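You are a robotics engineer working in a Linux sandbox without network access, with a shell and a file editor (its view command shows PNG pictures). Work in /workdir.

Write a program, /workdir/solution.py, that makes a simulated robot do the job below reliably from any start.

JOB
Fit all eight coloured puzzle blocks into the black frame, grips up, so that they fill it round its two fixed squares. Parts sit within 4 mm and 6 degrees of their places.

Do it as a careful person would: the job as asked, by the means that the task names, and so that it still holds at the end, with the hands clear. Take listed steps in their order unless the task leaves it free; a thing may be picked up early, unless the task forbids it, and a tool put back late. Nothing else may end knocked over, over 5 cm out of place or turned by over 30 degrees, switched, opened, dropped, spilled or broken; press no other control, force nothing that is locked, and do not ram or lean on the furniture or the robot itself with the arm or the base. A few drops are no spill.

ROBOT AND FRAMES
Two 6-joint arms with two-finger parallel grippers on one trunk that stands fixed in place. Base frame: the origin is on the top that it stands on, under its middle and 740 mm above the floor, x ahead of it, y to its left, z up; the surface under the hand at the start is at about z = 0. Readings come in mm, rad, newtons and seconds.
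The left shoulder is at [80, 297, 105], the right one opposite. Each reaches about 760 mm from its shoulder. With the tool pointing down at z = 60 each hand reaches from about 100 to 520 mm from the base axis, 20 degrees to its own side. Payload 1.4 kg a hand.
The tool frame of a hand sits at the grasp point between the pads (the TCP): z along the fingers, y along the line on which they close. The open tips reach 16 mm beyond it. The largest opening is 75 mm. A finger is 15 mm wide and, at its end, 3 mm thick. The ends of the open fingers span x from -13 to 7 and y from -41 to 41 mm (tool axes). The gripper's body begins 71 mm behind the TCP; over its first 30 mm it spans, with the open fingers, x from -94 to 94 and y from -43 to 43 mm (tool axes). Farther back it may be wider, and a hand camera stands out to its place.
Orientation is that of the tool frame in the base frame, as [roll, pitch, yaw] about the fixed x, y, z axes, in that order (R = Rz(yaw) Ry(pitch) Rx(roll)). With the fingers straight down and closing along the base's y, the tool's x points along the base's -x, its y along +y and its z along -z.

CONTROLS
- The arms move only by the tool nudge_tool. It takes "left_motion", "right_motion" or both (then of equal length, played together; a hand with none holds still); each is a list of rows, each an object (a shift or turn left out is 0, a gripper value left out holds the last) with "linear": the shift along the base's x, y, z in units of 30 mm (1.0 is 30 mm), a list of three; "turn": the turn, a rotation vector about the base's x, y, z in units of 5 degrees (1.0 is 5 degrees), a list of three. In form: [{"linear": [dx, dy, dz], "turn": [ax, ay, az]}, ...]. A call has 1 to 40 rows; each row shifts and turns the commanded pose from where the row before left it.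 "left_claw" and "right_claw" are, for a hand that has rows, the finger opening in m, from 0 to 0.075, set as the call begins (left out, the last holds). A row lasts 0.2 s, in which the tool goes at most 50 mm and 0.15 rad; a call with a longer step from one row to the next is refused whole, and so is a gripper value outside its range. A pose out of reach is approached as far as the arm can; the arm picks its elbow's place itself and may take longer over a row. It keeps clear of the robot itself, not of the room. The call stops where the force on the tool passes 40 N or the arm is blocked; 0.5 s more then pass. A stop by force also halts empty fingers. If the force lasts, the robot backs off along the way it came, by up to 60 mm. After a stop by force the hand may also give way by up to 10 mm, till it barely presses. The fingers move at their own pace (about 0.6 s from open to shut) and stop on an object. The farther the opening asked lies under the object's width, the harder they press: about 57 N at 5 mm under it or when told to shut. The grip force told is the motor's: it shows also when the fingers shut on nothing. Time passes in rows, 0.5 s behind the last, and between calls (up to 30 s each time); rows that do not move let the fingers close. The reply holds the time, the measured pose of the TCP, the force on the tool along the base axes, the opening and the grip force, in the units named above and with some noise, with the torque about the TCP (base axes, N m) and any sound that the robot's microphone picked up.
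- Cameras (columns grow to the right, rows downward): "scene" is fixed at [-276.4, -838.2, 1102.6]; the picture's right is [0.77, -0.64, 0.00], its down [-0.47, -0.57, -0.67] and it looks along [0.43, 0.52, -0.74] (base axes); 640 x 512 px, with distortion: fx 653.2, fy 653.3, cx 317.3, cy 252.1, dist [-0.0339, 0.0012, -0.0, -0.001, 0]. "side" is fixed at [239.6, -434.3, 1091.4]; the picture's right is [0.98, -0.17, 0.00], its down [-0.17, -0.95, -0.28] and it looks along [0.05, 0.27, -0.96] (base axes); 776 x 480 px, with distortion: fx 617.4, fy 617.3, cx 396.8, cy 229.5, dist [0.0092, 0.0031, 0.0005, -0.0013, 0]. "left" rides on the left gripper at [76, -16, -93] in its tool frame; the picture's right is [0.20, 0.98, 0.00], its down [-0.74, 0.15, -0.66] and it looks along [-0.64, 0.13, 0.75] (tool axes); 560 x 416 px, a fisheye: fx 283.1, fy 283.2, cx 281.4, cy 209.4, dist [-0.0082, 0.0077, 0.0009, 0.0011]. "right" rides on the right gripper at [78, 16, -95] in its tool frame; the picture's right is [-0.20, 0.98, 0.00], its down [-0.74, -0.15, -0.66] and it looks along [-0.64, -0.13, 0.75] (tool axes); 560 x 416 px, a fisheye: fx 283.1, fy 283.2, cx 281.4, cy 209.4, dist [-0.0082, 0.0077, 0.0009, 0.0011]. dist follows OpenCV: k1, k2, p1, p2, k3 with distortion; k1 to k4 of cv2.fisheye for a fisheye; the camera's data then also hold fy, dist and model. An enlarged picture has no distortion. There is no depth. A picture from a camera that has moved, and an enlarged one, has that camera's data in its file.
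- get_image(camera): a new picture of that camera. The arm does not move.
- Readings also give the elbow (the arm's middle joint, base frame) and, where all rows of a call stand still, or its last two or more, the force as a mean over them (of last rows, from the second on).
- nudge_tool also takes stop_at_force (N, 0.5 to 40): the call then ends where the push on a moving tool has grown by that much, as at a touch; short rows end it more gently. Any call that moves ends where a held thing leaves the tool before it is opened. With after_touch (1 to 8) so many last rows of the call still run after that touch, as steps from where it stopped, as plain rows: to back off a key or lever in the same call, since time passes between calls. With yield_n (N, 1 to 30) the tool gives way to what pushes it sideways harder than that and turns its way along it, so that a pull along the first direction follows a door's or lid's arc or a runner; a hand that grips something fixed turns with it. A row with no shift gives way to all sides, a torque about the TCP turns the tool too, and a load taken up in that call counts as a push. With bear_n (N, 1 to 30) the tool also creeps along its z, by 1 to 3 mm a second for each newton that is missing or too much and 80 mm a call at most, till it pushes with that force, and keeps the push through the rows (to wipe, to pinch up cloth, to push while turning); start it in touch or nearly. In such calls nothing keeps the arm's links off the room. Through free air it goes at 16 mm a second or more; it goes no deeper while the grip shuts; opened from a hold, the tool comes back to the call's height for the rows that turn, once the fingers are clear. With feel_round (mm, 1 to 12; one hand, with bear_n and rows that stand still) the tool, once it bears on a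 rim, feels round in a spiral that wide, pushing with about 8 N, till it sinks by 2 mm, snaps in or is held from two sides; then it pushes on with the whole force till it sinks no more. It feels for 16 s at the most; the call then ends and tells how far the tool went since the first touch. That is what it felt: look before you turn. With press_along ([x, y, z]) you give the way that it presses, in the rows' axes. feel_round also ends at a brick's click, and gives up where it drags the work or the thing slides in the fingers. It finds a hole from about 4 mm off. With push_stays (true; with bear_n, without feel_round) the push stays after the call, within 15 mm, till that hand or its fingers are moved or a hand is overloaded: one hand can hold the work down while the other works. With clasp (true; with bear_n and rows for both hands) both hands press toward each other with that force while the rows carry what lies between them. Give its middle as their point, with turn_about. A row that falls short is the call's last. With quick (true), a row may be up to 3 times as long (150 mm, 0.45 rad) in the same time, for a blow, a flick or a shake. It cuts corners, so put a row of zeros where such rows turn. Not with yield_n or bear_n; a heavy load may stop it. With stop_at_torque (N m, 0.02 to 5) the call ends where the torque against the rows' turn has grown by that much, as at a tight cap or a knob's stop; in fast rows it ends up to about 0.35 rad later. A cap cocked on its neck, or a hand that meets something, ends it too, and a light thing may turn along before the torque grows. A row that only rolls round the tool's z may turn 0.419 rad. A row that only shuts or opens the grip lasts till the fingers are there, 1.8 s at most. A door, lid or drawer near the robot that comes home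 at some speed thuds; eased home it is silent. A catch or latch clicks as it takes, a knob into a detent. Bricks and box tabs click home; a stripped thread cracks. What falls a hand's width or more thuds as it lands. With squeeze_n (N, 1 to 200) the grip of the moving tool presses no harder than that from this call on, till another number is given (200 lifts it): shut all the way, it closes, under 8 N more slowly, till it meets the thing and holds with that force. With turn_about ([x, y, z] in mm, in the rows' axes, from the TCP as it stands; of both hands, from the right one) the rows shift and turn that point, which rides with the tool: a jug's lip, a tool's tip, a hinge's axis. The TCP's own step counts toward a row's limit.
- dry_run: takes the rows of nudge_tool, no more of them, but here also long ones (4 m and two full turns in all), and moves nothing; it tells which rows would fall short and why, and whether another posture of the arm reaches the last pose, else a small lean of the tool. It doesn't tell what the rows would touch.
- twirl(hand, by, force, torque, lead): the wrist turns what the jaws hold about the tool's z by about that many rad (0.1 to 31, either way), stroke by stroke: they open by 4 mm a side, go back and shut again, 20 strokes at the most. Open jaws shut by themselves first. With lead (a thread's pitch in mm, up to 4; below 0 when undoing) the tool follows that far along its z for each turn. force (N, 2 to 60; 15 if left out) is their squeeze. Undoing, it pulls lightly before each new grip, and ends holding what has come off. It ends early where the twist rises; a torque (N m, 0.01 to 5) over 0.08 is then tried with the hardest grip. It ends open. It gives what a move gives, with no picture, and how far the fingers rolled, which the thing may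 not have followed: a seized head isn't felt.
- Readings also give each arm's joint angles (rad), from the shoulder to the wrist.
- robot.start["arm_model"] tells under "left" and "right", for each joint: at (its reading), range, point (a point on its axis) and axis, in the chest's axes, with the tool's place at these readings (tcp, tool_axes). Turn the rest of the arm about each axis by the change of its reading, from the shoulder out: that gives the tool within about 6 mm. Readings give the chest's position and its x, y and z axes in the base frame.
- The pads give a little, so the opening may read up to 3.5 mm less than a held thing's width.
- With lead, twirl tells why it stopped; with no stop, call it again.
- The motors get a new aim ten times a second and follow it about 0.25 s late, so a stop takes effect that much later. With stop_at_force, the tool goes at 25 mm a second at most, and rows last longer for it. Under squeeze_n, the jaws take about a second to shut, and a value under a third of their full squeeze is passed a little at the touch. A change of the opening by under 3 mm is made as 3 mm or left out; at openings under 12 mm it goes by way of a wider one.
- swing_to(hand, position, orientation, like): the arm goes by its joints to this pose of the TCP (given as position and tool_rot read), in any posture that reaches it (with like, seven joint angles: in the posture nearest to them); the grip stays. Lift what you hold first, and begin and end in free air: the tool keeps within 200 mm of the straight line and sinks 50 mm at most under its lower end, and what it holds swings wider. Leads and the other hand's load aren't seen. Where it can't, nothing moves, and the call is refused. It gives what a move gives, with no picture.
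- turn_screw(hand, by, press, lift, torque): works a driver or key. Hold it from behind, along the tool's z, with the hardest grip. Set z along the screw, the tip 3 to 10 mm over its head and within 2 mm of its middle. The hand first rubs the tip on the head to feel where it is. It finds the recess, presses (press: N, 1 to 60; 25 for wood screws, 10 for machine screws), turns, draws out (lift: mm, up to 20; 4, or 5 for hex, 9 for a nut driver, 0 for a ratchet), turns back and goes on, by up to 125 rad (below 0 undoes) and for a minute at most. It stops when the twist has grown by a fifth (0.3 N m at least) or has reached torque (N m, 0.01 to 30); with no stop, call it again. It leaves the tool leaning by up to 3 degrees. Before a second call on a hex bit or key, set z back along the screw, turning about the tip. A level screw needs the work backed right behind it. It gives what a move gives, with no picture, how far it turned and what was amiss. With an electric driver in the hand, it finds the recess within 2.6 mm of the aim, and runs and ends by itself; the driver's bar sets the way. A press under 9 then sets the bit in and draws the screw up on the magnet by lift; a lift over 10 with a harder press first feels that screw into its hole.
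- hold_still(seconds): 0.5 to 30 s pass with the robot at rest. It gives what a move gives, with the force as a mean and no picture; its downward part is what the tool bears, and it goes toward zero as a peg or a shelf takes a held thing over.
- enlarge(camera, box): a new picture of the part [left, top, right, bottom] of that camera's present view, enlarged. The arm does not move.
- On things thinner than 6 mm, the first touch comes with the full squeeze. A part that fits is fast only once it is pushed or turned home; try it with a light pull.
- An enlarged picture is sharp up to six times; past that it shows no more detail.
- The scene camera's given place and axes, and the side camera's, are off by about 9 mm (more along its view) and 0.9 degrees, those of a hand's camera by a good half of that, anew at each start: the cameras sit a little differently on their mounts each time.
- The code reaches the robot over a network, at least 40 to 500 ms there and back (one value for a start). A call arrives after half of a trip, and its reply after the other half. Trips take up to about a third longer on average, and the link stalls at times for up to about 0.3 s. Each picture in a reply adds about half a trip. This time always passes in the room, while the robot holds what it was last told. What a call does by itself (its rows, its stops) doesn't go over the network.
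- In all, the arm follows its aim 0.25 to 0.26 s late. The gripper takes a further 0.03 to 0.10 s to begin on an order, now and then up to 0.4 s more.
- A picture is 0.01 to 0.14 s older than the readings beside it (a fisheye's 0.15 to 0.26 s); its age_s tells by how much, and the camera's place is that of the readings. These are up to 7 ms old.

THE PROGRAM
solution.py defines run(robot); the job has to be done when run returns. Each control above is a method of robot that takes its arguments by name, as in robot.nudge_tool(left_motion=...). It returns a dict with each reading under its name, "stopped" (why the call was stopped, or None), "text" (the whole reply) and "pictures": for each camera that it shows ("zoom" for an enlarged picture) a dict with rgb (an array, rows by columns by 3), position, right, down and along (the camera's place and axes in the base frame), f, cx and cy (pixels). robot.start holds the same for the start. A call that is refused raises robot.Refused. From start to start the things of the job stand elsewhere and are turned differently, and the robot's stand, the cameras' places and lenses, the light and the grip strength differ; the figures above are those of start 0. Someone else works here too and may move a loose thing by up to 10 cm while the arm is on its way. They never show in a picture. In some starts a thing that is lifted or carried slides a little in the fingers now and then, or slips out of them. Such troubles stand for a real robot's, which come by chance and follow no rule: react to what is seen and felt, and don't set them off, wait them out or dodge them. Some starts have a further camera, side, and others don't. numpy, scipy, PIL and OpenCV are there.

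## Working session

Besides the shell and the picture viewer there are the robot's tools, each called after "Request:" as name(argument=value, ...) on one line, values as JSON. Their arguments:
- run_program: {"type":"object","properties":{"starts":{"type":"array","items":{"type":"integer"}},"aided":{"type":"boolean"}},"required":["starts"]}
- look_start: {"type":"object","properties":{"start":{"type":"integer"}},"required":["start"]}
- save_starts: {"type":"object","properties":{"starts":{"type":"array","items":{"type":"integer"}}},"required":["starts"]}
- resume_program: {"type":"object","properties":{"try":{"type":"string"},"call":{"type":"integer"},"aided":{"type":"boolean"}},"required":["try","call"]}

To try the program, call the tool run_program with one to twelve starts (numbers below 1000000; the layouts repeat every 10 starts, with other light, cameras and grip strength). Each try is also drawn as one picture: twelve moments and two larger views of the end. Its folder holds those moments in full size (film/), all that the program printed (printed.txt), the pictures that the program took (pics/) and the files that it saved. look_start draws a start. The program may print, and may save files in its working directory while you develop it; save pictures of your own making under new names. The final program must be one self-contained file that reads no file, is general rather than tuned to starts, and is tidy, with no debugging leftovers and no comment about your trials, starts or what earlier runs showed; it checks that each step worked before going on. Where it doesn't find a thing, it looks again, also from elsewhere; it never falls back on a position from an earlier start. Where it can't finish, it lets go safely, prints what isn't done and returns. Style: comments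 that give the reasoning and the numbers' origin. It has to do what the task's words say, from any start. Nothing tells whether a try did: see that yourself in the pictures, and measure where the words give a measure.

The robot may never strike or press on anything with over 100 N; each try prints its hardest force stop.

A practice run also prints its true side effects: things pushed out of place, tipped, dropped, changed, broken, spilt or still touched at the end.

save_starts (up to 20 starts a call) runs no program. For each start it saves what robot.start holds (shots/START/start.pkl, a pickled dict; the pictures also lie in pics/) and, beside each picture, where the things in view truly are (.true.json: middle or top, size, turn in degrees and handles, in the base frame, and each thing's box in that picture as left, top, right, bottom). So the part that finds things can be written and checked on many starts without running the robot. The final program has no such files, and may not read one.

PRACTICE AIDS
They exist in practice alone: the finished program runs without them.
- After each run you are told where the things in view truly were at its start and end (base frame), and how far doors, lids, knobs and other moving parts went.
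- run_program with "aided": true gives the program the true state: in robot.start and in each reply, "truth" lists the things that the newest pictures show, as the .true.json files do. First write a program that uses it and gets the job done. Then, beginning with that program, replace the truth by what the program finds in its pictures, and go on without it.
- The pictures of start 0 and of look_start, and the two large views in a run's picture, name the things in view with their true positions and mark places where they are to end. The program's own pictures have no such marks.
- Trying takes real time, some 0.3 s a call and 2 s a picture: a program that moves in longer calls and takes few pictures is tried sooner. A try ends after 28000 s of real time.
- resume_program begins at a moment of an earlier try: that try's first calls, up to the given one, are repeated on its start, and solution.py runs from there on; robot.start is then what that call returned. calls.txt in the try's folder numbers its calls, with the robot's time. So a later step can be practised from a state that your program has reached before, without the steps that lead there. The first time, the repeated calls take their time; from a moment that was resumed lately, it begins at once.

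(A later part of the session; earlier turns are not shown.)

Request:
run_program(starts=[250,251,252,253,254,255,256,257,258,259,265,275], aided=true)

```text
start 250: the program ran to its end; ended at 881 s after 474 calls; force stops 0; side effects: none; picture: runs/046_start250/film.png
truly, at the start (base frame, mm): puzzle block middle [173.0, 62.0, 19.0], turned -70.0 degrees; puzzle block middle [469.0, -132.0, 22.0], turned 59.0 degrees; puzzle block middle [319.0, -368.0, 22.0], turned -107.0 degrees; puzzle block middle [93.0, -161.0, 21.0], turned 99.0 degrees; puzzle block middle [588.0, -319.0, 22.0], turned -7.0 degrees; puzzle block middle [406.0, -385.0, 22.0], turned -137.0 degrees; puzzle block middle [291.0, 15.0, 22.0], turned -53.0 degrees; puzzle block middle [632.0, -471.0, 20.0], turned 18.0 degrees; puzzle frame middle [378.0, -237.0, 16.0], turned -45.0 degrees; puzzle board middle [378.0, -237.0, 7.0], turned -45.0 degrees; orange t-shirt middle [307.0, 210.0, 35.0], its own corners (two of the hem, then the upper outer ends) [[247.0, 164.0, 2.0], [295.0, 227.0, 2.0], [392.0, 148.0, 1.0], [209.0, 229.0, 1.0]], the middle of its top edge [412.0, 229.0, 2.0], 17% lying open; green t-shirt middle [828.0, -309.0, 38.0], its own corners (two of the hem, then the upper outer ends) [[884.0, -333.0, 2.0], [820.0, -321.0, 1.0], [771.0, -227.0, 1.0], [852.0, -259.0, 1.0]], the middle of its top edge [812.0, -285.0, 64.0], 16% lying open
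truly, at the end (base frame, mm): puzzle block middle [358.0, -187.0, 27.0], turned -45.0 degrees; puzzle block middle [386.0, -202.0, 27.0], turned 135.0 degrees; puzzle block middle [421.0, -223.0, 27.0], turned -45.0 degrees; puzzle block middle [435.0, -251.0, 27.0], turned -45.0 degrees; puzzle block middle [345.0, -216.0, 27.0], turned -45.0 degrees; puzzle block middle [372.0, -258.0, 27.0], turned -45.0 degrees; puzzle block middle [386.0, -287.0, 27.0], turned -45.0 degrees; puzzle block middle [344.0, -258.0, 27.0], turned -46.0 degrees; puzzle frame middle [378.0, -237.0, 16.0], turned -45.0 degrees; puzzle board middle [378.0, -237.0, 7.0], turned -45.0 degrees; orange t-shirt middle [307.0, 210.0, 35.0], its own corners (two of the hem, then the upper outer ends) [[247.0, 164.0, 2.0], [295.0, 227.0, 2.0], [392.0, 148.0, 1.0], [209.0, 229.0, 1.0]], the middle of its top edge [412.0, 229.0, 2.0], 17% lying open
All eight blocks are in the frame. #474 [106]

start 251: the program ran to its end; ended at 1094 s after 513 calls; force stops 0; side effects: none; picture: runs/046_start251/film.png
truly, at the start (base frame, mm): puzzle block middle [285.0, 23.0, 22.0], turned -8.0 degrees; puzzle block middle [500.0, -103.0, 22.0], turned -103.0 degrees; puzzle block middle [389.0, -353.0, 22.0], turned 138.0 degrees; puzzle block middle [193.0, -50.0, 22.0], turned 106.0 degrees; puzzle block middle [600.0, -222.0, 22.0], turned 113.0 degrees; puzzle block middle [515.0, -422.0, 22.0], turned 135.0 degrees; puzzle block middle [222.0, -224.0, 20.0], turned 135.0 degrees; puzzle block middle [677.0, -408.0, 22.0], turned 52.0 degrees; orange t-shirt middle [342.0, 246.0, 35.0], its own corners (two of the hem, then the upper outer ends) [[283.0, 199.0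, 2.0], [330.0, 263.0, 2.0], [427.0, 183.0, 1.0], [244.0, 264.0, 1.0]], the middle of its top edge [449.0, 266.0, 2.0], 18% lying open; puzzle frame middle [414.0, -202.0, 16.0], turned -45.0 degrees; puzzle board middle [414.0, -202.0, 7.0], turned -45.0 degrees
truly, at the end (base frame, mm): puzzle block middle [393.0, -151.0, 27.0], turned -45.0 degrees; puzzle block middle [422.0, -166.0, 27.0], turned -45.0 degrees; puzzle block middle [457.0, -187.0, 27.0], turned -45.0 degrees; puzzle block middle [471.0, -215.0, 27.0], turned -45.0 degrees; puzzle block middle [379.0, -179.0, 27.0], turned -45.0 degrees; puzzle block middle [408.0, -222.0, 27.0], turned -45.0 degrees; puzzle block middle [421.0, -251.0, 27.0], turned -45.0 degrees; puzzle block middle [379.0, -222.0, 27.0], turned -45.0 degrees; puzzle frame middle [414.0, -201.0, 16.0], turned -45.0 degrees; orange t-shirt middle [342.0, 246.0, 35.0], its own corners (two of the hem, then the upper outer ends) [[283.0, 199.0, 2.0], [330.0, 263.0, 2.0], [427.0, 183.0, 1.0], [244.0, 264.0, 1.0]], the middle of its top edge [449.0, 266.0, 2.0], 18% lying open; puzzle board middle [414.0, -202.0, 7.0], turned -45.0 degrees
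All eight blocks are in the frame. #513 [110]

start 252: the program ran to its end; ended at 827 s after 444 calls; force stops 0; side effects: none; picture: runs/046_start252/film.png
truly, at the start (base frame, mm): puzzle block middle [187.0, 63.0, 20.0], turned -89.0 degrees; puzzle block middle [463.0, -63.0, 22.0], turned -57.0 degrees; puzzle block middle [617.0, -471.0, 22.0], turned -171.0 degrees; puzzle block middle [231.0, -24.0, 22.0], turned 53.0 degrees; puzzle block middle [606.0, -305.0, 22.0], turned -129.0 degrees; puzzle block middle [553.0, -382.0, 22.0], turned -167.0 degrees; puzzle block middle [175.0, -94.0, 22.0], turned -39.0 degrees; puzzle block middle [369.0, -367.0, 20.0], turned -50.0 degrees; orange t-shirt middle [342.0, 246.0, 34.0], its own corners (two of the hem, then the upper outer ends) [[283.0, 199.0, 2.0], [330.0, 263.0, 2.0], [427.0, 183.0, 1.0], [244.0, 264.0, 1.0]], the middle of its top edge [449.0, 266.0, 2.0], 18% lying open; puzzle frame middle [414.0, -202.0, 16.0], turned -45.0 degrees; puzzle board middle [414.0, -202.0, 7.0], turned -45.0 degrees
truly, at the end (base frame, mm): puzzle block middle [393.0, -151.0, 27.0], turned -45.0 degrees; puzzle block middle [421.0, -166.0, 27.0], turned 135.0 degrees; puzzle block middle [457.0, -187.0, 27.0], turned -45.0 degrees; puzzle block middle [471.0, -215.0, 27.0], turned -45.0 degrees; puzzle block middle [379.0, -180.0, 27.0], turned -45.0 degrees; puzzle block middle [407.0, -222.0, 27.0], turned -45.0 degrees; puzzle block middle [422.0, -251.0, 27.0], turned -45.0 degrees; puzzle block middle [379.0, -223.0, 27.0], turned -45.0 degrees; puzzle frame middle [414.0, -201.0, 16.0], turned -45.0 degrees; orange t-shirt middle [342.0, 246.0, 34.0], its own corners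 (two of the hem, then the upper outer ends) [[283.0, 199.0, 2.0], [330.0, 263.0, 2.0], [427.0, 183.0, 1.0], [244.0, 264.0, 1.0]], the middle of its top edge [449.0, 266.0, 2.0], 18% lying open; puzzle board middle [414.0, -202.0, 7.0], turned -45.0 degrees
All eight blocks are in the frame. #444 [102]

start 253: the program ran to its end; ended at 1189 s after 659 calls; force stops 0; side effects: none; picture: runs/046_start253/film.png
truly, at the start (base frame, mm): puzzle block middle [361.0, 164.0, 20.0], turned -172.0 degrees; puzzle block middle [401.0, -45.0, 22.0], turned 95.0 degrees; puzzle block middle [258.0, -390.0, 22.0], turned 167.0 degrees; puzzle block middle [290.0, 140.0, 22.0], turned 101.0 degrees; puzzle block middle [291.0, -51.0, 22.0], turned 171.0 degrees; puzzle block middle [291.0, -489.0, 22.0], turned -120.0 degrees; puzzle block middle [156.0, -177.0, 22.0], turned -22.0 degrees; puzzle block middle [405.0, -493.0, 22.0], turned 69.0 degrees; puzzle frame middle [300.0, -185.0, 16.0], turned -90.0 degrees; puzzle board middle [300.0, -185.0, 7.0], turned -90.0 degrees; orange t-shirt middle [566.0, 181.0, 35.0], its own corners (two of the hem, then the upper outer ends) [[491.0, 191.0, 2.0], [569.0, 202.0, 2.0], [582.0, 77.0, 1.0], [510.0, 264.0, 1.0]], the middle of its top edge [653.0, 121.0, 2.0], 17% lying open; green t-shirt middle [567.0, -554.0, 38.0], its own corners (two of the hem, then the upper outer ends) [[589.0, -611.0, 2.0], [553.0, -556.0, 1.0], [585.0, -456.0, 1.0], [620.0, -536.0, 1.0]], the middle of its top edge [572.0, -526.0, 64.0], 16% lying open
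truly, at the end (base frame, mm): puzzle block middle [321.0, -134.0, 27.0], turned -90.0 degrees; puzzle block middle [331.0, -164.0, 27.0], turned -90.0 degrees; puzzle block middle [341.0, -204.0, 27.0], turned -90.0 degrees; puzzle block middle [331.0, -234.0, 27.0], turned -90.0 degrees; puzzle block middle [291.0, -144.0, 27.0], turned -90.0 degrees; puzzle block middle [281.0, -194.0, 27.0], turned -89.0 degrees; puzzle block middle [272.0, -223.0, 27.0], turned -90.0 degrees; puzzle block middle [261.0, -174.0, 27.0], turned -90.0 degrees; puzzle frame middle [301.0, -184.0, 16.0], turned -90.0 degrees; puzzle board middle [300.0, -185.0, 7.0], turned -90.0 degrees; orange t-shirt middle [566.0, 181.0, 35.0], its own corners (two of the hem, then the upper outer ends) [[491.0, 191.0, 2.0], [569.0, 202.0, 2.0], [582.0, 77.0, 1.0], [510.0, 264.0, 1.0]], the middle of its top edge [653.0, 121.0, 2.0], 17% lying open
Setback with the purple block: not seen in its place: purple #205 [33]
All eight blocks are in the frame. #659 [138]

start 254: the program ran to its end; ended at 1023 s after 512 calls; force stops 0; side effects: none; picture: runs/046_start254/film.png
truly, at the start (base frame, mm): puzzle block middle [184.0, 59.0, 20.0], turned 53.0 degrees; puzzle block middle [382.0, 3.0, 22.0], turned -74.0 degrees; puzzle block middle [592.0, -463.0, 22.0], turned 173.0 degrees; puzzle block middle [242.0, -12.0, 22.0], turned -87.0 degrees; puzzle block middle [553.0, -118.0, 18.0], turned 24.0 degrees; puzzle block middle [422.0, -428.0, 19.0], turned -58.0 degrees; puzzle block middle [240.0, -172.0, 22.0], turned 163.0 degrees; puzzle block middle [712.0, -353.0, 22.0], turned 17.0 degrees; orange t-shirt middle [342.0, 246.0, 34.0], its own corners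 (two of the hem, then the upper outer ends) [[283.0, 199.0, 2.0], [330.0, 263.0, 2.0], [427.0, 183.0, 1.0], [244.0, 264.0, 1.0]], the middle of its top edge [449.0, 266.0, 2.0], 18% lying open; puzzle frame middle [414.0, -202.0, 16.0], turned -45.0 degrees; puzzle board middle [414.0, -202.0, 7.0], turned -45.0 degrees
truly, at the end (base frame, mm): puzzle block middle [392.0, -151.0, 27.0], turned -45.0 degrees; puzzle block middle [420.0, -165.0, 27.0], turned 134.0 degrees; puzzle block middle [455.0, -187.0, 27.0], turned -46.0 degrees; puzzle block middle [470.0, -216.0, 27.0], turned -46.0 degrees; puzzle block middle [378.0, -179.0, 27.0], turned -45.0 degrees; puzzle block middle [407.0, -223.0, 27.0], turned -46.0 degrees; puzzle block middle [420.0, -252.0, 27.0], turned -45.0 degrees; puzzle block middle [378.0, -223.0, 27.0], turned -45.0 degrees; puzzle frame middle [414.0, -201.0, 16.0], turned -45.0 degrees; orange t-shirt middle [342.0, 246.0, 34.0], its own corners (two of the hem, then the upper outer ends) [[283.0, 199.0, 2.0], [330.0, 263.0, 2.0], [427.0, 183.0, 1.0], [244.0, 264.0, 1.0]], the middle of its top edge [449.0, 266.0, 2.0], 18% lying open; puzzle board middle [414.0, -202.0, 7.0], turned -45.0 degrees
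All eight blocks are in the frame. #512 [118]

start 255: the program ran to its end; ended at 942 s after 611 calls; force stops 0; side effects: none; picture: runs/046_start255/film.png
truly, at the start (base frame, mm): puzzle block middle [193.0, -18.0, 22.0], turned 66.0 degrees; puzzle block middle [484.0, -158.0, 22.0], turned -9.0 degrees; puzzle block middle [537.0, -400.0, 22.0], turned -137.0 degrees; puzzle block middle [72.0, -140.0, 21.0], turned -94.0 degrees; puzzle block middle [563.0, -236.0, 22.0], turned -65.0 degrees; puzzle block middle [557.0, -488.0, 22.0], turned -1.0 degrees; puzzle block middle [208.0, -247.0, 22.0], turned -69.0 degrees; puzzle block middle [626.0, -320.0, 22.0], turned 109.0 degrees; orange t-shirt middle [307.0, 210.0, 35.0], its own corners (two of the hem, then the upper outer ends) [[247.0, 164.0, 2.0], [295.0, 227.0, 2.0], [392.0, 148.0, 1.0], [209.0, 229.0, 1.0]], the middle of its top edge [412.0, 229.0, 2.0], 17% lying open; puzzle frame middle [378.0, -237.0, 16.0], turned -45.0 degrees; puzzle board middle [378.0, -237.0, 7.0], turned -45.0 degrees
truly, at the end (base frame, mm): puzzle block middle [357.0, -188.0, 27.0], turned -45.0 degrees; puzzle block middle [386.0, -202.0, 27.0], turned 134.0 degrees; puzzle block middle [421.0, -223.0, 27.0], turned -45.0 degrees; puzzle block middle [435.0, -251.0, 27.0], turned -45.0 degrees; puzzle block middle [343.0, -216.0, 27.0], turned -45.0 degrees; puzzle block middle [371.0, -259.0, 27.0], turned -45.0 degrees; puzzle block middle [385.0, -287.0, 27.0], turned -45.0 degrees; puzzle block middle [343.0, -258.0, 27.0], turned -45.0 degrees; puzzle frame middle [378.0, -237.0, 16.0], turned -45.0 degrees; puzzle board middle [378.0, -237.0, 7.0], turned -45.0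 degrees; orange t-shirt middle [307.0, 210.0, 35.0], its own corners (two of the hem, then the upper outer ends) [[247.0, 164.0, 2.0], [295.0, 227.0, 2.0], [392.0, 148.0, 1.0], [209.0, 229.0, 1.0]], the middle of its top edge [412.0, 229.0, 2.0], 17% lying open
STOPPED 159 stopped in row 10 (right hand): the held thing left the tool; the commanded pose is now the measured one #159 [11]
Setback with the orange block: stopped in row 10 (right hand): the held thing left the tool; the commanded pose is now the measured one #159 [11]
All eight blocks are in the frame. #611 [113]

start 256: the program ran to its end; ended at 1096 s after 573 calls; force stops 0; side effects: none; picture: runs/046_start256/film.png
truly, at the start (base frame, mm): puzzle block middle [157.0, 27.0, 21.0], turned -26.0 degrees; puzzle block middle [385.0, -23.0, 22.0], turned 158.0 degrees; puzzle block middle [508.0, -384.0, 22.0], turned 22.0 degrees; puzzle block middle [122.0, -88.0, 22.0], turned 120.0 degrees; puzzle block middle [582.0, -170.0, 22.0], turned -5.0 degrees; puzzle block middle [562.0, -435.0, 22.0], turned 45.0 degrees; puzzle block middle [303.0, 25.0, 22.0], turned -108.0 degrees; puzzle block middle [666.0, -311.0, 22.0], turned -79.0 degrees; orange t-shirt middle [341.0, 247.0, 34.0], its own corners (two of the hem, then the upper outer ends) [[283.0, 199.0, 2.0], [330.0, 263.0, 2.0], [427.0, 183.0, 1.0], [244.0, 264.0, 1.0]], the middle of its top edge [449.0, 267.0, 2.0], 18% lying open; puzzle frame middle [414.0, -202.0, 16.0], turned -45.0 degrees; puzzle board middle [414.0, -202.0, 7.0], turned -45.0 degrees
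truly, at the end (base frame, mm): puzzle block middle [393.0, -151.0, 27.0], turned -45.0 degrees; puzzle block middle [421.0, -164.0, 27.0], turned -45.0 degrees; puzzle block middle [456.0, -185.0, 27.0], turned -45.0 degrees; puzzle block middle [471.0, -214.0, 27.0], turned -45.0 degrees; puzzle block middle [379.0, -178.0, 27.0], turned -45.0 degrees; puzzle block middle [407.0, -221.0, 27.0], turned -45.0 degrees; puzzle block middle [421.0, -250.0, 27.0], turned -45.0 degrees; puzzle block middle [379.0, -221.0, 27.0], turned -45.0 degrees; puzzle frame middle [414.0, -201.0, 16.0], turned -45.0 degrees; orange t-shirt middle [341.0, 247.0, 34.0], its own corners (two of the hem, then the upper outer ends) [[283.0, 199.0, 2.0], [330.0, 263.0, 2.0], [427.0, 183.0, 1.0], [244.0, 264.0, 1.0]], the middle of its top edge [449.0, 267.0, 2.0], 18% lying open; puzzle board middle [414.0, -201.0, 7.0], turned -45.0 degrees
Setback with the red block: it is no longer where it was #89 [19]
STOPPED 330 stopped in row 10 (right hand): the held thing left the tool; the commanded pose is now the measured one #330 [73]
Setback with the white block: stopped in row 10 (right hand): the held thing left the tool; the commanded pose is now the measured one #330 [73]
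STOPPED 352 stopped in row 18 (right hand): the held thing left the tool; the commanded pose is now the measured one #352 [80]
Setback with the white block: stopped in row 18 (right hand): the held thing left the tool; the commanded pose is now the measured one #352 [80]
All eight blocks are in the frame. #573 [128]

start 257: the program ran to its end; ended at 886 s after 468 calls; force stops 0; side effects: none; picture: runs/046_start257/film.png
truly, at the start (base frame, mm): puzzle block middle [204.0, 107.0, 18.0], turned 65.0 degrees; puzzle block middle [330.0, -42.0, 22.0], turned 154.0 degrees; puzzle block middle [512.0, -378.0, 22.0], turned 83.0 degrees; puzzle block middle [223.0, 4.0, 22.0], turned -58.0 degrees; puzzle block middle [576.0, -247.0, 22.0], turned 40.0 degrees; puzzle block middle [300.0, -280.0, 22.0], turned 89.0 degrees; puzzle block middle [224.0, -155.0, 22.0], turned 133.0 degrees; puzzle block middle [666.0, -290.0, 22.0], turned 170.0 degrees; orange t-shirt middle [342.0, 246.0, 35.0], its own corners (two of the hem, then the upper outer ends) [[283.0, 199.0, 2.0], [330.0, 263.0, 2.0], [427.0, 183.0, 1.0], [244.0, 264.0, 1.0]], the middle of its top edge [449.0, 266.0, 2.0], 17% lying open; puzzle frame middle [414.0, -202.0, 16.0], turned -45.0 degrees; puzzle board middle [414.0, -202.0, 7.0], turned -45.0 degrees
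truly, at the end (base frame, mm): puzzle block middle [393.0, -151.0, 27.0], turned -45.0 degrees; puzzle block middle [421.0, -165.0, 27.0], turned -45.0 degrees; puzzle block middle [456.0, -186.0, 27.0], turned -45.0 degrees; puzzle block middle [471.0, -215.0, 27.0], turned -45.0 degrees; puzzle block middle [379.0, -179.0, 27.0], turned -45.0 degrees; puzzle block middle [407.0, -222.0, 27.0], turned -46.0 degrees; puzzle block middle [421.0, -251.0, 27.0], turned -45.0 degrees; puzzle block middle [379.0, -223.0, 27.0], turned -45.0 degrees; puzzle frame middle [414.0, -201.0, 16.0], turned -45.0 degrees; orange t-shirt middle [342.0, 246.0, 35.0], its own corners (two of the hem, then the upper outer ends) [[283.0, 199.0, 2.0], [330.0, 263.0, 2.0], [427.0, 183.0, 1.0], [244.0, 264.0, 1.0]], the middle of its top edge [449.0, 266.0, 2.0], 17% lying open; puzzle board middle [414.0, -202.0, 7.0], turned -45.0 degrees
Setback with the green block: it is no longer where it was #114 [29]
All eight blocks are in the frame. #468 [109]

start 258: the program ran to its end; ended at 921 s after 501 calls; force stops 0; side effects: none; picture: runs/046_start258/film.png
truly, at the start (base frame, mm): puzzle block middle [156.0, 32.0, 22.0], turned -57.0 degrees; puzzle block middle [344.0, -22.0, 22.0], turned -122.0 degrees; puzzle block middle [255.0, -315.0, 22.0], turned 69.0 degrees; puzzle block middle [125.0, -73.0, 22.0], turned -149.0 degrees; puzzle block middle [474.0, -136.0, 22.0], turned 10.0 degrees; puzzle block middle [549.0, -417.0, 22.0], turned 81.0 degrees; puzzle block middle [197.0, -180.0, 22.0], turned 100.0 degrees; puzzle block middle [355.0, -400.0, 22.0], turned 136.0 degrees; puzzle frame middle [378.0, -237.0, 16.0], turned -45.0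 degrees; puzzle board middle [378.0, -237.0, 7.0], turned -45.0 degrees; orange t-shirt middle [307.0, 210.0, 35.0], its own corners (two of the hem, then the upper outer ends) [[247.0, 164.0, 2.0], [295.0, 227.0, 2.0], [392.0, 148.0, 1.0], [209.0, 229.0, 1.0]], the middle of its top edge [412.0, 229.0, 2.0], 17% lying open; green t-shirt middle [828.0, -309.0, 38.0], its own corners (two of the hem, then the upper outer ends) [[884.0, -333.0, 2.0], [820.0, -321.0, 1.0], [771.0, -227.0, 1.0], [852.0, -259.0, 1.0]], the middle of its top edge [812.0, -285.0, 64.0], 16% lying open
truly, at the end (base frame, mm): puzzle block middle [359.0, -187.0, 27.0], turned -45.0 degrees; puzzle block middle [387.0, -201.0, 27.0], turned -45.0 degrees; puzzle block middle [422.0, -223.0, 27.0], turned -45.0 degrees; puzzle block middle [436.0, -251.0, 27.0], turned -45.0 degrees; puzzle block middle [345.0, -215.0, 27.0], turned -45.0 degrees; puzzle block middle [373.0, -258.0, 27.0], turned -46.0 degrees; puzzle block middle [387.0, -287.0, 27.0], turned -45.0 degrees; puzzle block middle [344.0, -257.0, 27.0], turned -45.0 degrees; puzzle frame middle [379.0, -237.0, 16.0], turned -45.0 degrees; puzzle board middle [378.0, -237.0, 7.0], turned -45.0 degrees; orange t-shirt middle [307.0, 210.0, 35.0], its own corners (two of the hem, then the upper outer ends) [[247.0, 164.0, 2.0], [295.0, 227.0, 2.0], [392.0, 148.0, 1.0], [209.0, 229.0, 1.0]], the middle of its top edge [412.0, 229.0, 2.0], 17% lying open
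All eight blocks are in the frame. #501 [106]

start 259: the program ran to its end; ended at 902 s after 458 calls; force stops 0; side effects: none; picture: runs/046_start259/film.png
truly, at the start (base frame, mm): puzzle block middle [207.0, -59.0, 22.0], turned 69.0 degrees; puzzle block middle [381.0, 12.0, 22.0], turned 123.0 degrees; puzzle block middle [639.0, -301.0, 22.0], turned -88.0 degrees; puzzle block middle [156.0, 35.0, 19.0], turned 49.0 degrees; puzzle block middle [537.0, -260.0, 22.0], turned 149.0 degrees; puzzle block middle [571.0, -363.0, 22.0], turned -138.0 degrees; puzzle block middle [276.0, 59.0, 22.0], turned -55.0 degrees; puzzle block middle [343.0, -279.0, 22.0], turned -50.0 degrees; orange t-shirt middle [342.0, 246.0, 34.0], its own corners (two of the hem, then the upper outer ends) [[283.0, 199.0, 2.0], [330.0, 263.0, 2.0], [427.0, 183.0, 1.0], [244.0, 264.0, 1.0]], the middle of its top edge [449.0, 266.0, 2.0], 18% lying open; puzzle frame middle [414.0, -202.0, 16.0], turned -45.0 degrees; puzzle board middle [414.0, -202.0, 7.0], turned -45.0 degrees
truly, at the end (base frame, mm): puzzle block middle [393.0, -152.0, 27.0], turned -45.0 degrees; puzzle block middle [422.0, -166.0, 27.0], turned -45.0 degrees; puzzle block middle [457.0, -188.0, 27.0], turned -45.0 degrees; puzzle block middle [472.0, -216.0, 27.0], turned -45.0 degrees; puzzle block middle [380.0, -180.0, 27.0], turned -45.0 degrees; puzzle block middle [408.0, -223.0, 27.0], turned -45.0 degrees; puzzle block middle [421.0, -252.0, 27.0], turned -45.0 degrees; puzzle block middle [379.0, -223.0, 27.0], turned -45.0 degrees; puzzle frame middle [414.0, -202.0, 16.0], turned -45.0 degrees; orange t-shirt middle [342.0, 246.0, 34.0], its own corners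 (two of the hem, then the upper outer ends) [[283.0, 199.0, 2.0], [330.0, 263.0, 2.0], [427.0, 183.0, 1.0], [244.0, 264.0, 1.0]], the middle of its top edge [449.0, 266.0, 2.0], 18% lying open; puzzle board middle [414.0, -202.0, 7.0], turned -45.0 degrees
All eight blocks are in the frame. #458 [101]

start 265: the program ran to its end; ended at 944 s after 588 calls; force stops 0; side effects: none; picture: runs/046_start265/film.png
truly, at the start (base frame, mm): puzzle block middle [193.0, -18.0, 22.0], turned 66.0 degrees; puzzle block middle [484.0, -158.0, 22.0], turned -9.0 degrees; puzzle block middle [537.0, -400.0, 22.0], turned -137.0 degrees; puzzle block middle [72.0, -140.0, 21.0], turned -94.0 degrees; puzzle block middle [563.0, -236.0, 22.0], turned -65.0 degrees; puzzle block middle [557.0, -488.0, 22.0], turned -1.0 degrees; puzzle block middle [208.0, -247.0, 22.0], turned -69.0 degrees; puzzle block middle [626.0, -320.0, 22.0], turned 109.0 degrees; orange t-shirt middle [307.0, 210.0, 35.0], its own corners (two of the hem, then the upper outer ends) [[247.0, 164.0, 2.0], [295.0, 227.0, 2.0], [392.0, 148.0, 1.0], [209.0, 229.0, 1.0]], the middle of its top edge [412.0, 229.0, 2.0], 17% lying open; puzzle frame middle [378.0, -237.0, 16.0], turned -45.0 degrees; puzzle board middle [378.0, -237.0, 7.0], turned -45.0 degrees
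truly, at the end (base frame, mm): puzzle block middle [357.0, -187.0, 27.0], turned -45.0 degrees; puzzle block middle [386.0, -201.0, 27.0], turned 135.0 degrees; puzzle block middle [421.0, -223.0, 27.0], turned -45.0 degrees; puzzle block middle [435.0, -251.0, 27.0], turned -45.0 degrees; puzzle block middle [344.0, -216.0, 27.0], turned -45.0 degrees; puzzle block middle [372.0, -259.0, 27.0], turned -45.0 degrees; puzzle block middle [386.0, -287.0, 27.0], turned -45.0 degrees; puzzle block middle [344.0, -259.0, 27.0], turned -45.0 degrees; puzzle frame middle [378.0, -237.0, 16.0], turned -45.0 degrees; puzzle board middle [378.0, -237.0, 7.0], turned -45.0 degrees; orange t-shirt middle [307.0, 210.0, 35.0], its own corners (two of the hem, then the upper outer ends) [[247.0, 164.0, 2.0], [295.0, 227.0, 2.0], [392.0, 148.0, 1.0], [209.0, 229.0, 1.0]], the middle of its top edge [412.0, 229.0, 2.0], 17% lying open
All eight blocks are in the frame. #588 [115]

start 275: the program ran to its end; ended at 1024 s after 582 calls; force stops 0; side effects: none; picture: runs/046_start275/film.png
truly, at the start (base frame, mm): puzzle block middle [193.0, -18.0, 22.0], turned 66.0 degrees; puzzle block middle [484.0, -158.0, 22.0], turned -9.0 degrees; puzzle block middle [537.0, -400.0, 22.0], turned -137.0 degrees; puzzle block middle [72.0, -140.0, 21.0], turned -94.0 degrees; puzzle block middle [563.0, -236.0, 22.0], turned -65.0 degrees; puzzle block middle [557.0, -488.0, 22.0], turned -1.0 degrees; puzzle block middle [208.0, -247.0, 22.0], turned -69.0 degrees; puzzle block middle [626.0, -320.0, 22.0], turned 109.0 degrees; orange t-shirt middle [307.0, 210.0, 35.0], its own corners (two of the hem, then the upper outer ends) [[247.0, 164.0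, 2.0], [295.0, 227.0, 2.0], [392.0, 148.0, 1.0], [209.0, 229.0, 1.0]], the middle of its top edge [412.0, 229.0, 2.0], 17% lying open; puzzle frame middle [378.0, -237.0, 16.0], turned -45.0 degrees; puzzle board middle [378.0, -237.0, 7.0], turned -45.0 degrees
truly, at the end (base frame, mm): puzzle block middle [357.0, -187.0, 27.0], turned -45.0 degrees; puzzle block middle [386.0, -201.0, 27.0], turned 135.0 degrees; puzzle block middle [422.0, -223.0, 27.0], turned -45.0 degrees; puzzle block middle [435.0, -252.0, 27.0], turned -45.0 degrees; puzzle block middle [343.0, -215.0, 27.0], turned -45.0 degrees; puzzle block middle [371.0, -258.0, 27.0], turned -45.0 degrees; puzzle block middle [386.0, -286.0, 27.0], turned -45.0 degrees; puzzle block middle [343.0, -258.0, 27.0], turned -45.0 degrees; puzzle frame middle [378.0, -237.0, 16.0], turned -45.0 degrees; puzzle board middle [378.0, -237.0, 7.0], turned -45.0 degrees; orange t-shirt middle [307.0, 210.0, 35.0], its own corners (two of the hem, then the upper outer ends) [[247.0, 164.0, 2.0], [295.0, 227.0, 2.0], [392.0, 148.0, 1.0], [209.0, 229.0, 1.0]], the middle of its top edge [412.0, 229.0, 2.0], 17% lying open
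Setback with the orange block: it is no longer where it was #142 [16]
Setback with the orange block: the robot itself is in the arm's way #164 [21]
All eight blocks are in the frame. #582 [113]
```

```bash
cd /workdir; f(){ grep -v "      dry\|      inch\|^TEXT" runs/046_start$1/notes.txt | grep -B$2 -A$3 "$4" | cut -c1-190; }; echo == 253; f 253 22 22 "^Setback"; echo == 255; f 255 14 14 "^STOPPED"
```

```text
== 253
   [25] sight fra 0.85/222 pur 0.84/111
gate [ 0.   31.7   0.    8.76  1.79  1.8 ] purple [-0.43  0.59  0.08] z 2.62 tilt 0.96 target [-0.15  0.14  0.03] 0.66 #150
   [26] sight fra 0.87/222 pur 0.82/111
gate [ 0.   31.1   0.    8.44  1.52  0.28] purple [-0.36  0.5  -0.04] z 2.76 tilt 1.11 target [-0.15  0.14  0.03] 0.66 #154
   [27] sight fra 0.81/222 pur 0.86/111
gate [ 0.   32.33  0.    9.04  1.19  0.8 ] purple [-0.31  0.52  0.02] z 2.54 tilt 1.23 target [-0.15  0.14  0.03] 0.66 #158
entered purple [-0.2  -0.05 -0.06] z 6.73 tilt 0.53 target [-0.15  0.14  0.03] 0.66 #161
   [28] sight fra 0.88/263 pur 0.81/146
floor purple [ 1.75 -5.1  -0.23] z 5.42 tilt 8.00 target [-0.15  0.14  0.03] 0.66 #174
      go [  6.22 -10.72  -1.19   9.66   2.21   2.3 ] [-1.02  1.54  2.17  0.11  0.1   0.23] #175
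   [29] sight fra 0.80/257 pur 0.81/153
gate [ 0.    5.1   0.   12.86  4.58  3.15] purple [ 1.05 -4.03 -0.16] z 9.84 tilt 2.56 target [-0.15  0.14  0.03] 0.66 #176
   [30] sight fra 0.86/228 pur 0.83/149
gate [0.   2.12 0.   0.2  0.97 3.45] purple [ 0.22 -0.31 -0.19] z 9.05 tilt 1.50 target [-0.15  0.14  0.03] 0.66 #180
entered purple [-0.31 -0.33 -0.17] z 7.74 tilt 1.16 target [-0.15  0.14  0.03] 0.66 #188
   [31] sight fra 0.86/256 pur 0.83/127
floor purple [ 0.87 -4.8  -0.03] z 2.33 tilt 3.09 target [-0.15  0.14  0.03] 0.66 #201
      go [ -0.38  -5.58 -12.25  16.84   0.06  -0.33] [-0.09  0.69  4.17  0.06  0.    0.  ] #203
   [32] sight fra 0.83/450 pur 0.94/146
doubt purple 0.94 -0.45 0.13 #204
   [33] sight fra 0.81/307 pur 0.84/174
seat purple 0.84 0.03 0.28 | pur [ 0.65 -5.31 -0.34] #205
Setback with the purple block: not seen in its place: purple
      go [ 3.25 -6.44 -5.43 10.81 -0.02  1.31] [-0.8   1.34  2.6   0.05  0.01  0.11] #207
      go [  4.44   7.81 -11.94   6.15   6.59  -3.21] [ 1.45  0.05  0.8  -0.38 -0.12  0.44] #209
   [34] inspect 0.97 fra 0.97/241
   [35] close fra 0.89/552
      go [-3.64 -8.27  4.17 -2.91  1.59  1.01] [-0.59  1.04  0.7  -0.09  0.4  -0.26] #212
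   [36] inspect 0.95 pur 0.95/149
   [37] close pur 0.85/178
   [38] sight fra 0.97/521
BLOCK purple [ 278.14 -242.09   12.31    0.02   -0.01   -1.6 ] True 0.00 [0.21 0.01 2.13 0.97 1.57 0.24] #218
      go [-6.05 -6.84  3.6  -0.68 -1.56  0.2 ] [-0.34  1.2   0.65  0.13  0.2  -0.36] #219
   [39] close pur 0.89/171
take 34.70 [0.67 1.09 0.55 0.14 0.02 0.25] #220
      go [-0.84  1.77 -0.98 -0.96 -2.64 -0.49] [ 0.38 -0.33 -0.18  0.15 -0.03 -0.02] #223
   [40] close pur 0.85/155
take 7 [0.41 0.26 0.47 0.21 0.06 0.03] #224
at grip [-0.29  0.44  0.83  0.73  1.65  0.03] #230
gripped 11.80 #231
      go [ 1.56 -9.78 -3.17  3.73  0.23 -0.4 ] [-0.05 -0.29  2.8   0.11  0.51  0.11] #232
   [41] close pur 0.90/124
held [-0.2  -0.39  0.07  0.   -0.14  0.06] #233
      go [ 1.47 -8.94  0.5   0.65  1.76  1.31] [-0.2  -0.04  1.69  0.01  0.46  0.01] #234
   [42] sight fra 0.96/392 pur 0.94/114
== 255
      go [ 1.72 -7.   -0.25 -0.79  3.26 -5.67] [ 0.11  0.81  1.61 -0.43  0.26  0.35] #128
      go [ 1.38 -9.47 -6.02 -1.13 -1.48  2.18] [ 1.18  0.64  3.09 -0.5   0.81 -0.19] #140
      go [-1.73 -4.83 -7.77  0.6  -0.43  1.75] [ 1.36  0.23  2.6   0.02  0.68 -0.2 ] #141
   [8] inspect 0.90 ora 0.90/154
   [9] close ora 0.97/194
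BLOCK orange [129.2  -94.41  10.76   0.     0.04   2.1 ] True 0.00 [1.13 0.01 2.15 1.01 1.57 0.6 ] #146
      go [ 0.88  0.64 -7.89 -0.53  0.32  8.45] [ 1.85 -1.81  1.51  0.23  0.38 -0.43] #147
   [10] close ora 0.92/205
take 34.70 [1.96 4.91 1.3  0.6  0.12 0.27] #148
      go [-0.86  0.71 -0.08 -2.13 -5.29 -5.17] [ 0.04 -0.64 -0.07  0.3  -0.1   0.25] #151
   [11] close ora 0.89/190
take 7 [0.27 1.77 0.3  0.29 0.14 0.48] #152
at grip [-0.11  0.3  -0.45  0.02  1.16 -0.04] #157
gripped 11.80 #158
STOPPED 159 stopped in row 10 (right hand): the held thing left the tool; the commanded pose is now the measured one
Setback with the orange block: stopped in row 10 (right hand): the held thing left the tool; the commanded pose is now the measured one
      go [-1.15 -3.21 -5.29  1.55 -1.32  0.1 ] [ 0.82 -0.58  1.86  0.29  0.28 -0.06] #161
      go [-2.06 -4.6  -0.84 -0.09 -3.    3.48] [ 0.26 -0.03  1.48  0.15  0.31 -0.31] #163
   [12] inspect 1.00 fra 1.00/195
   [13] close fra 1.00/405
      go [-0.26 -6.91 -0.1  -1.95  8.63 -4.61] [ 0.18  1.7   1.3  -0.49  0.51  0.25] #166
   [14] inspect 0.93 ora 0.93/144
   [15] close ora 0.94/198
BLOCK orange [130.36 -90.15  10.51  -0.     0.04   2.1 ] True 0.00 [1.13 0.03 2.13 1.01 1.57 0.6 ] #171
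      go [-2.03  1.97 -0.63 -2.6  -2.19  6.92] [ 0.72 -0.7  -0.3   0.15 -0.01 -0.51] #172
   [16] close ora 0.91/205
take 34.70 [1.09 3.12 0.08 0.44 0.18 0.68] #173
      go [-0.04 -2.99  1.01 -2.62  0.34  1.03] [ 0.41 -0.26  0.3   0.13  0.23 -0.06] #176
   [17] close ora 0.88/189
```

```bash
cd /workdir && f(){ grep -v "      dry\|      inch\|^TEXT" runs/046_start$1/notes.txt | grep -B$2 -A$3 "$4" | cut -c1-190; }; echo == 256; f 256 14 12 "^STOPPED"; echo == 275; f 275 12 12 "^Setback"
```

```text
== 256
      go [ 1.95 -3.44 -4.8   4.92 -4.81  0.68] [ 1.72 -1.68  2.05  0.3   0.22  0.08] #309
      go [ 0.19 -7.93 -2.52  0.94 -1.29  0.44] [ 2.67 -0.28  3.19  0.01  0.54  0.03] #318
      go [-0.38 -8.7  -3.65  0.28  0.29 -0.88] [ 1.77  0.24  3.93 -0.02  0.69  0.03] #319
   [70] inspect 0.99 whi 0.99/129
   [71] close whi 0.90/171
BLOCK white [ 494.32 -367.66    5.08    0.05   -0.04    1.52] True 0.00 [-0.08  0.69  1.23  1.22  1.52 -1.6 ] #321
      go [ 2.07  5.51 -5.25 -1.23  0.07  3.37] [ 0.81  1.31 -1.02 -0.05  0.   -0.07] #322
   [72] close whi 0.98/138
take 34.70 [3.61 2.75 2.23 0.16 0.   0.86] #323
      go [-3.51 -7.23 -2.22  1.36 -1.59 -4.62] [-1.08  0.81  3.57 -0.47  0.08  0.09] #325
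   [73] close whi 0.83/126
take 7 [4.07 0.16 4.25 0.41 0.13 0.42] #326
at grip [-0.49 -0.06  0.24  0.17  1.17  0.05] #328
gripped 12.00 #329
STOPPED 330 stopped in row 10 (right hand): the held thing left the tool; the commanded pose is now the measured one
Setback with the white block: stopped in row 10 (right hand): the held thing left the tool; the commanded pose is now the measured one
      go [-1.12 -1.84 -2.6   3.44  3.13  1.61] [-0.98 -0.13  1.57 -0.06 -0.19 -0.15] #332
      go [ 1.05 -5.44 -9.07 -3.02  3.6   0.02] [ 3.05  0.23  3.52 -0.2   1.    0.06] #334
   [74] inspect 0.67 fra 0.69/244
   [75] close fra 0.76/411
      go [ 0.24  1.8  -0.49 -4.86 -2.77 -6.81] [ 1.23 -0.26 -0.83  0.16  0.2   0.4 ] #337
   [76] inspect 0.97 whi 0.97/156
   [77] close whi 0.94/194
BLOCK white [ 502.12 -369.75    6.02    0.04   -0.04    1.53] True 0.00 [-0.08  0.72  1.17  1.25  1.52 -1.61] #339
      go [  2.03 -12.69   6.29  -3.18  -2.12  -2.8 ] [ 1.44  0.2   3.69 -0.55  0.11  0.3 ] #340
   [78] close whi 0.93/139
take 34.70 [1.99 2.86 1.99 0.35 0.3  0.12] #341
      go [ 0.61  5.42 -9.96  7.72  0.82  4.32] [ 0.12  0.26  0.22  0.19 -0.04 -0.22] #343
   [79] close whi 0.89/140
take 7 [2.53 0.05 0.59 0.38 0.44 0.66] #344
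at grip [-0.08  0.2  -0.46  0.49  0.99  0.09] #348
gripped 12.00 #349
      go [-0.1  -4.91  0.74 -6.89  3.59 -8.44] [-0.66  2.15  2.05 -0.62 -0.22  0.49] #350
   [80] close whi 0.85/129
held [0.71 0.1  0.24 0.19 0.24 0.02] #351
STOPPED 352 stopped in row 18 (right hand): the held thing left the tool; the commanded pose is now the measured one
Setback with the white block: stopped in row 18 (right hand): the held thing left the tool; the commanded pose is now the measured one
      go [  1.45 -16.18   3.33  -2.11   2.38   0.46] [ 0.77 -0.27  5.46 -0.35  0.78  0.09] #354
      go [ -0.23 -13.31   2.91  -7.12   3.41  -1.2 ] [ 1.17  0.7   3.45 -0.2   1.    0.06] #356
   [81] inspect 0.65 fra 0.70/244
   [82] close fra 0.77/405
      go [ 0.34  4.49 -8.94 -1.08 -1.03  3.3 ] [ 2.18 -0.45  0.12  0.06  0.32 -0.17] #359
   [83] inspect 0.85 whi 0.92/200
   [84] close whi 0.92/210
BLOCK white [ 482.66 -303.1     4.68    0.05   -0.01    0.65] True 0.00 [ 0.03  0.78  1.08  1.28  1.52 -0.62] #361
      go [ 2.14  0.27 -3.44  1.85 -3.55 -0.3 ] [ 1.26 -0.97  0.56  0.13  0.18  0.14] #362
   [85] close whi 0.88/164
take 34.70 [0.78 0.29 1.51 0.68 0.61 0.16] #363
== 275
   [12] sight fra 0.89/262 pur 0.91/107
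floor purple [ 0.36 -0.43  0.03] z 0.44 tilt 0.64 target [-0.15  0.14  0.03] 0.66 #49
      go [  1.96  -5.58 -13.31   7.5    0.27   0.39] [ 0.62 -1.29  4.91  0.39  0.52  0.09] #51
   [13] sight fra 0.88/383 pur 0.98/117
seat purple 0.98 0.11 0.26 | pur [ 0.26 -0.27  0.1 ] #52
      go [ 3.46 -2.08 -0.92  3.01 10.59 -0.94] [-0.63  1.26  0.6  -0.6  -0.    0.25] #53
   [14] inspect 0.93 ora 0.93/81
   [15] close ora 0.88/125
rough [   2.89    0.61   31.84   16.23 -154.44    3.45] 12.60 24.00 [ 0.9  -0.25  2.47  1.06  1.31  0.71] #140
BLOCK orange [  80.39 -157.49    8.2     0.13   -0.12   -0.06] False 24.00 [ 0.9  -0.25  2.47  1.06  1.31  0.71] #140
      go [-2.38 -6.46  0.91  1.   -3.8   4.61] [-0.46 -0.46  0.7   0.36  0.07 -0.33] #141
   [16] close ora 0.00/133
Setback with the orange block: it is no longer where it was
      go [-0.21 -5.88 -0.27 -0.13 -0.76  2.9 ] [-0.13 -0.37  0.65  0.26  0.24 -0.09] #144
      go [ -0.6    5.03 -11.62   3.05   2.07   2.78] [ 2.25  0.4   1.13 -0.12  0.2  -0.19] #146
   [17] inspect 0.91 fra 0.91/236
   [18] close fra 0.90/385
      go [ 1.09 -7.23  1.56  1.67  0.61 -3.32] [-1.05  0.08  0.7  -0.03  0.23  0.25] #149
   [19] inspect 0.96 ora 0.96/135
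   [20] close ora 0.96/187
BLOCK orange [  -3.68 -161.92    4.86   -0.03    0.02   -0.28] True 0.00 [ 1.71 -0.52  2.56  1.12  1.54  1.99] #153
      go [-8.51 -3.93 -2.82 -1.36 -7.82 -3.82] [-0.71 -1.2   1.63  0.25 -0.61 -0.26] #155
   [21] close ora 0.91/195
take 34.70 [0.27 6.69 1.34 1.   0.26 0.45] #156
rough [   1.     -0.     32.25 -179.07    0.      0.  ] 12.60 0.00 [ 2.14 -0.26  2.42  1.    1.56 -0.72] #161
BLOCK orange [  -0.72 -156.74    1.66   -0.02    0.     -0.28] False 0.00 [ 2.14 -0.26  2.42  1.    1.56 -0.72] #161
      go [  253.88   -48.17    28.36     7.15     0.01 -1024.79] [-0.96  3.77  0.18 -0.44  0.46 72.89] #163
Setback with the orange block: the robot itself is in the arm's way
      go [ 1.22 -7.71 -1.45 -0.43 -0.49  4.32] [ 0.36 -0.6   1.31  0.19  0.51 -0.17] #166
      go [-0.64  1.26 -6.66  2.89 -9.96  3.67] [ 1.01 -1.62  1.14  0.56  0.14 -0.25] #168
   [22] inspect 0.91 fra 0.91/233
   [23] close fra 0.91/401
      go [ 2.83 -3.   -1.79  2.78  1.59  3.43] [-0.43 -0.33  0.9  -0.09  0.11 -0.03] #171
   [24] inspect 0.98 ora 0.98/124
   [25] close ora 0.97/188
BLOCK orange [  -3.71 -162.06    5.1    -0.03    0.02   -0.28] True 0.00 [ 1.71 -0.52  2.56  1.13  1.54  1.99] #175
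      go [-4.15 -5.27 -2.17 -2.09 -8.54 -3.73] [-1.34 -0.77  1.65  0.3  -0.67 -0.01] #177
   [26] close ora 0.93/187
take 34.70 [0.13 6.44 1.18 0.94 0.23 0.27] #178
rough [  -0.     -2.95   31.83 -120.33  120.33   12.65] 12.60 12.00 [ 1.93 -0.43  2.51  0.92  1.68  0.64] #184
```

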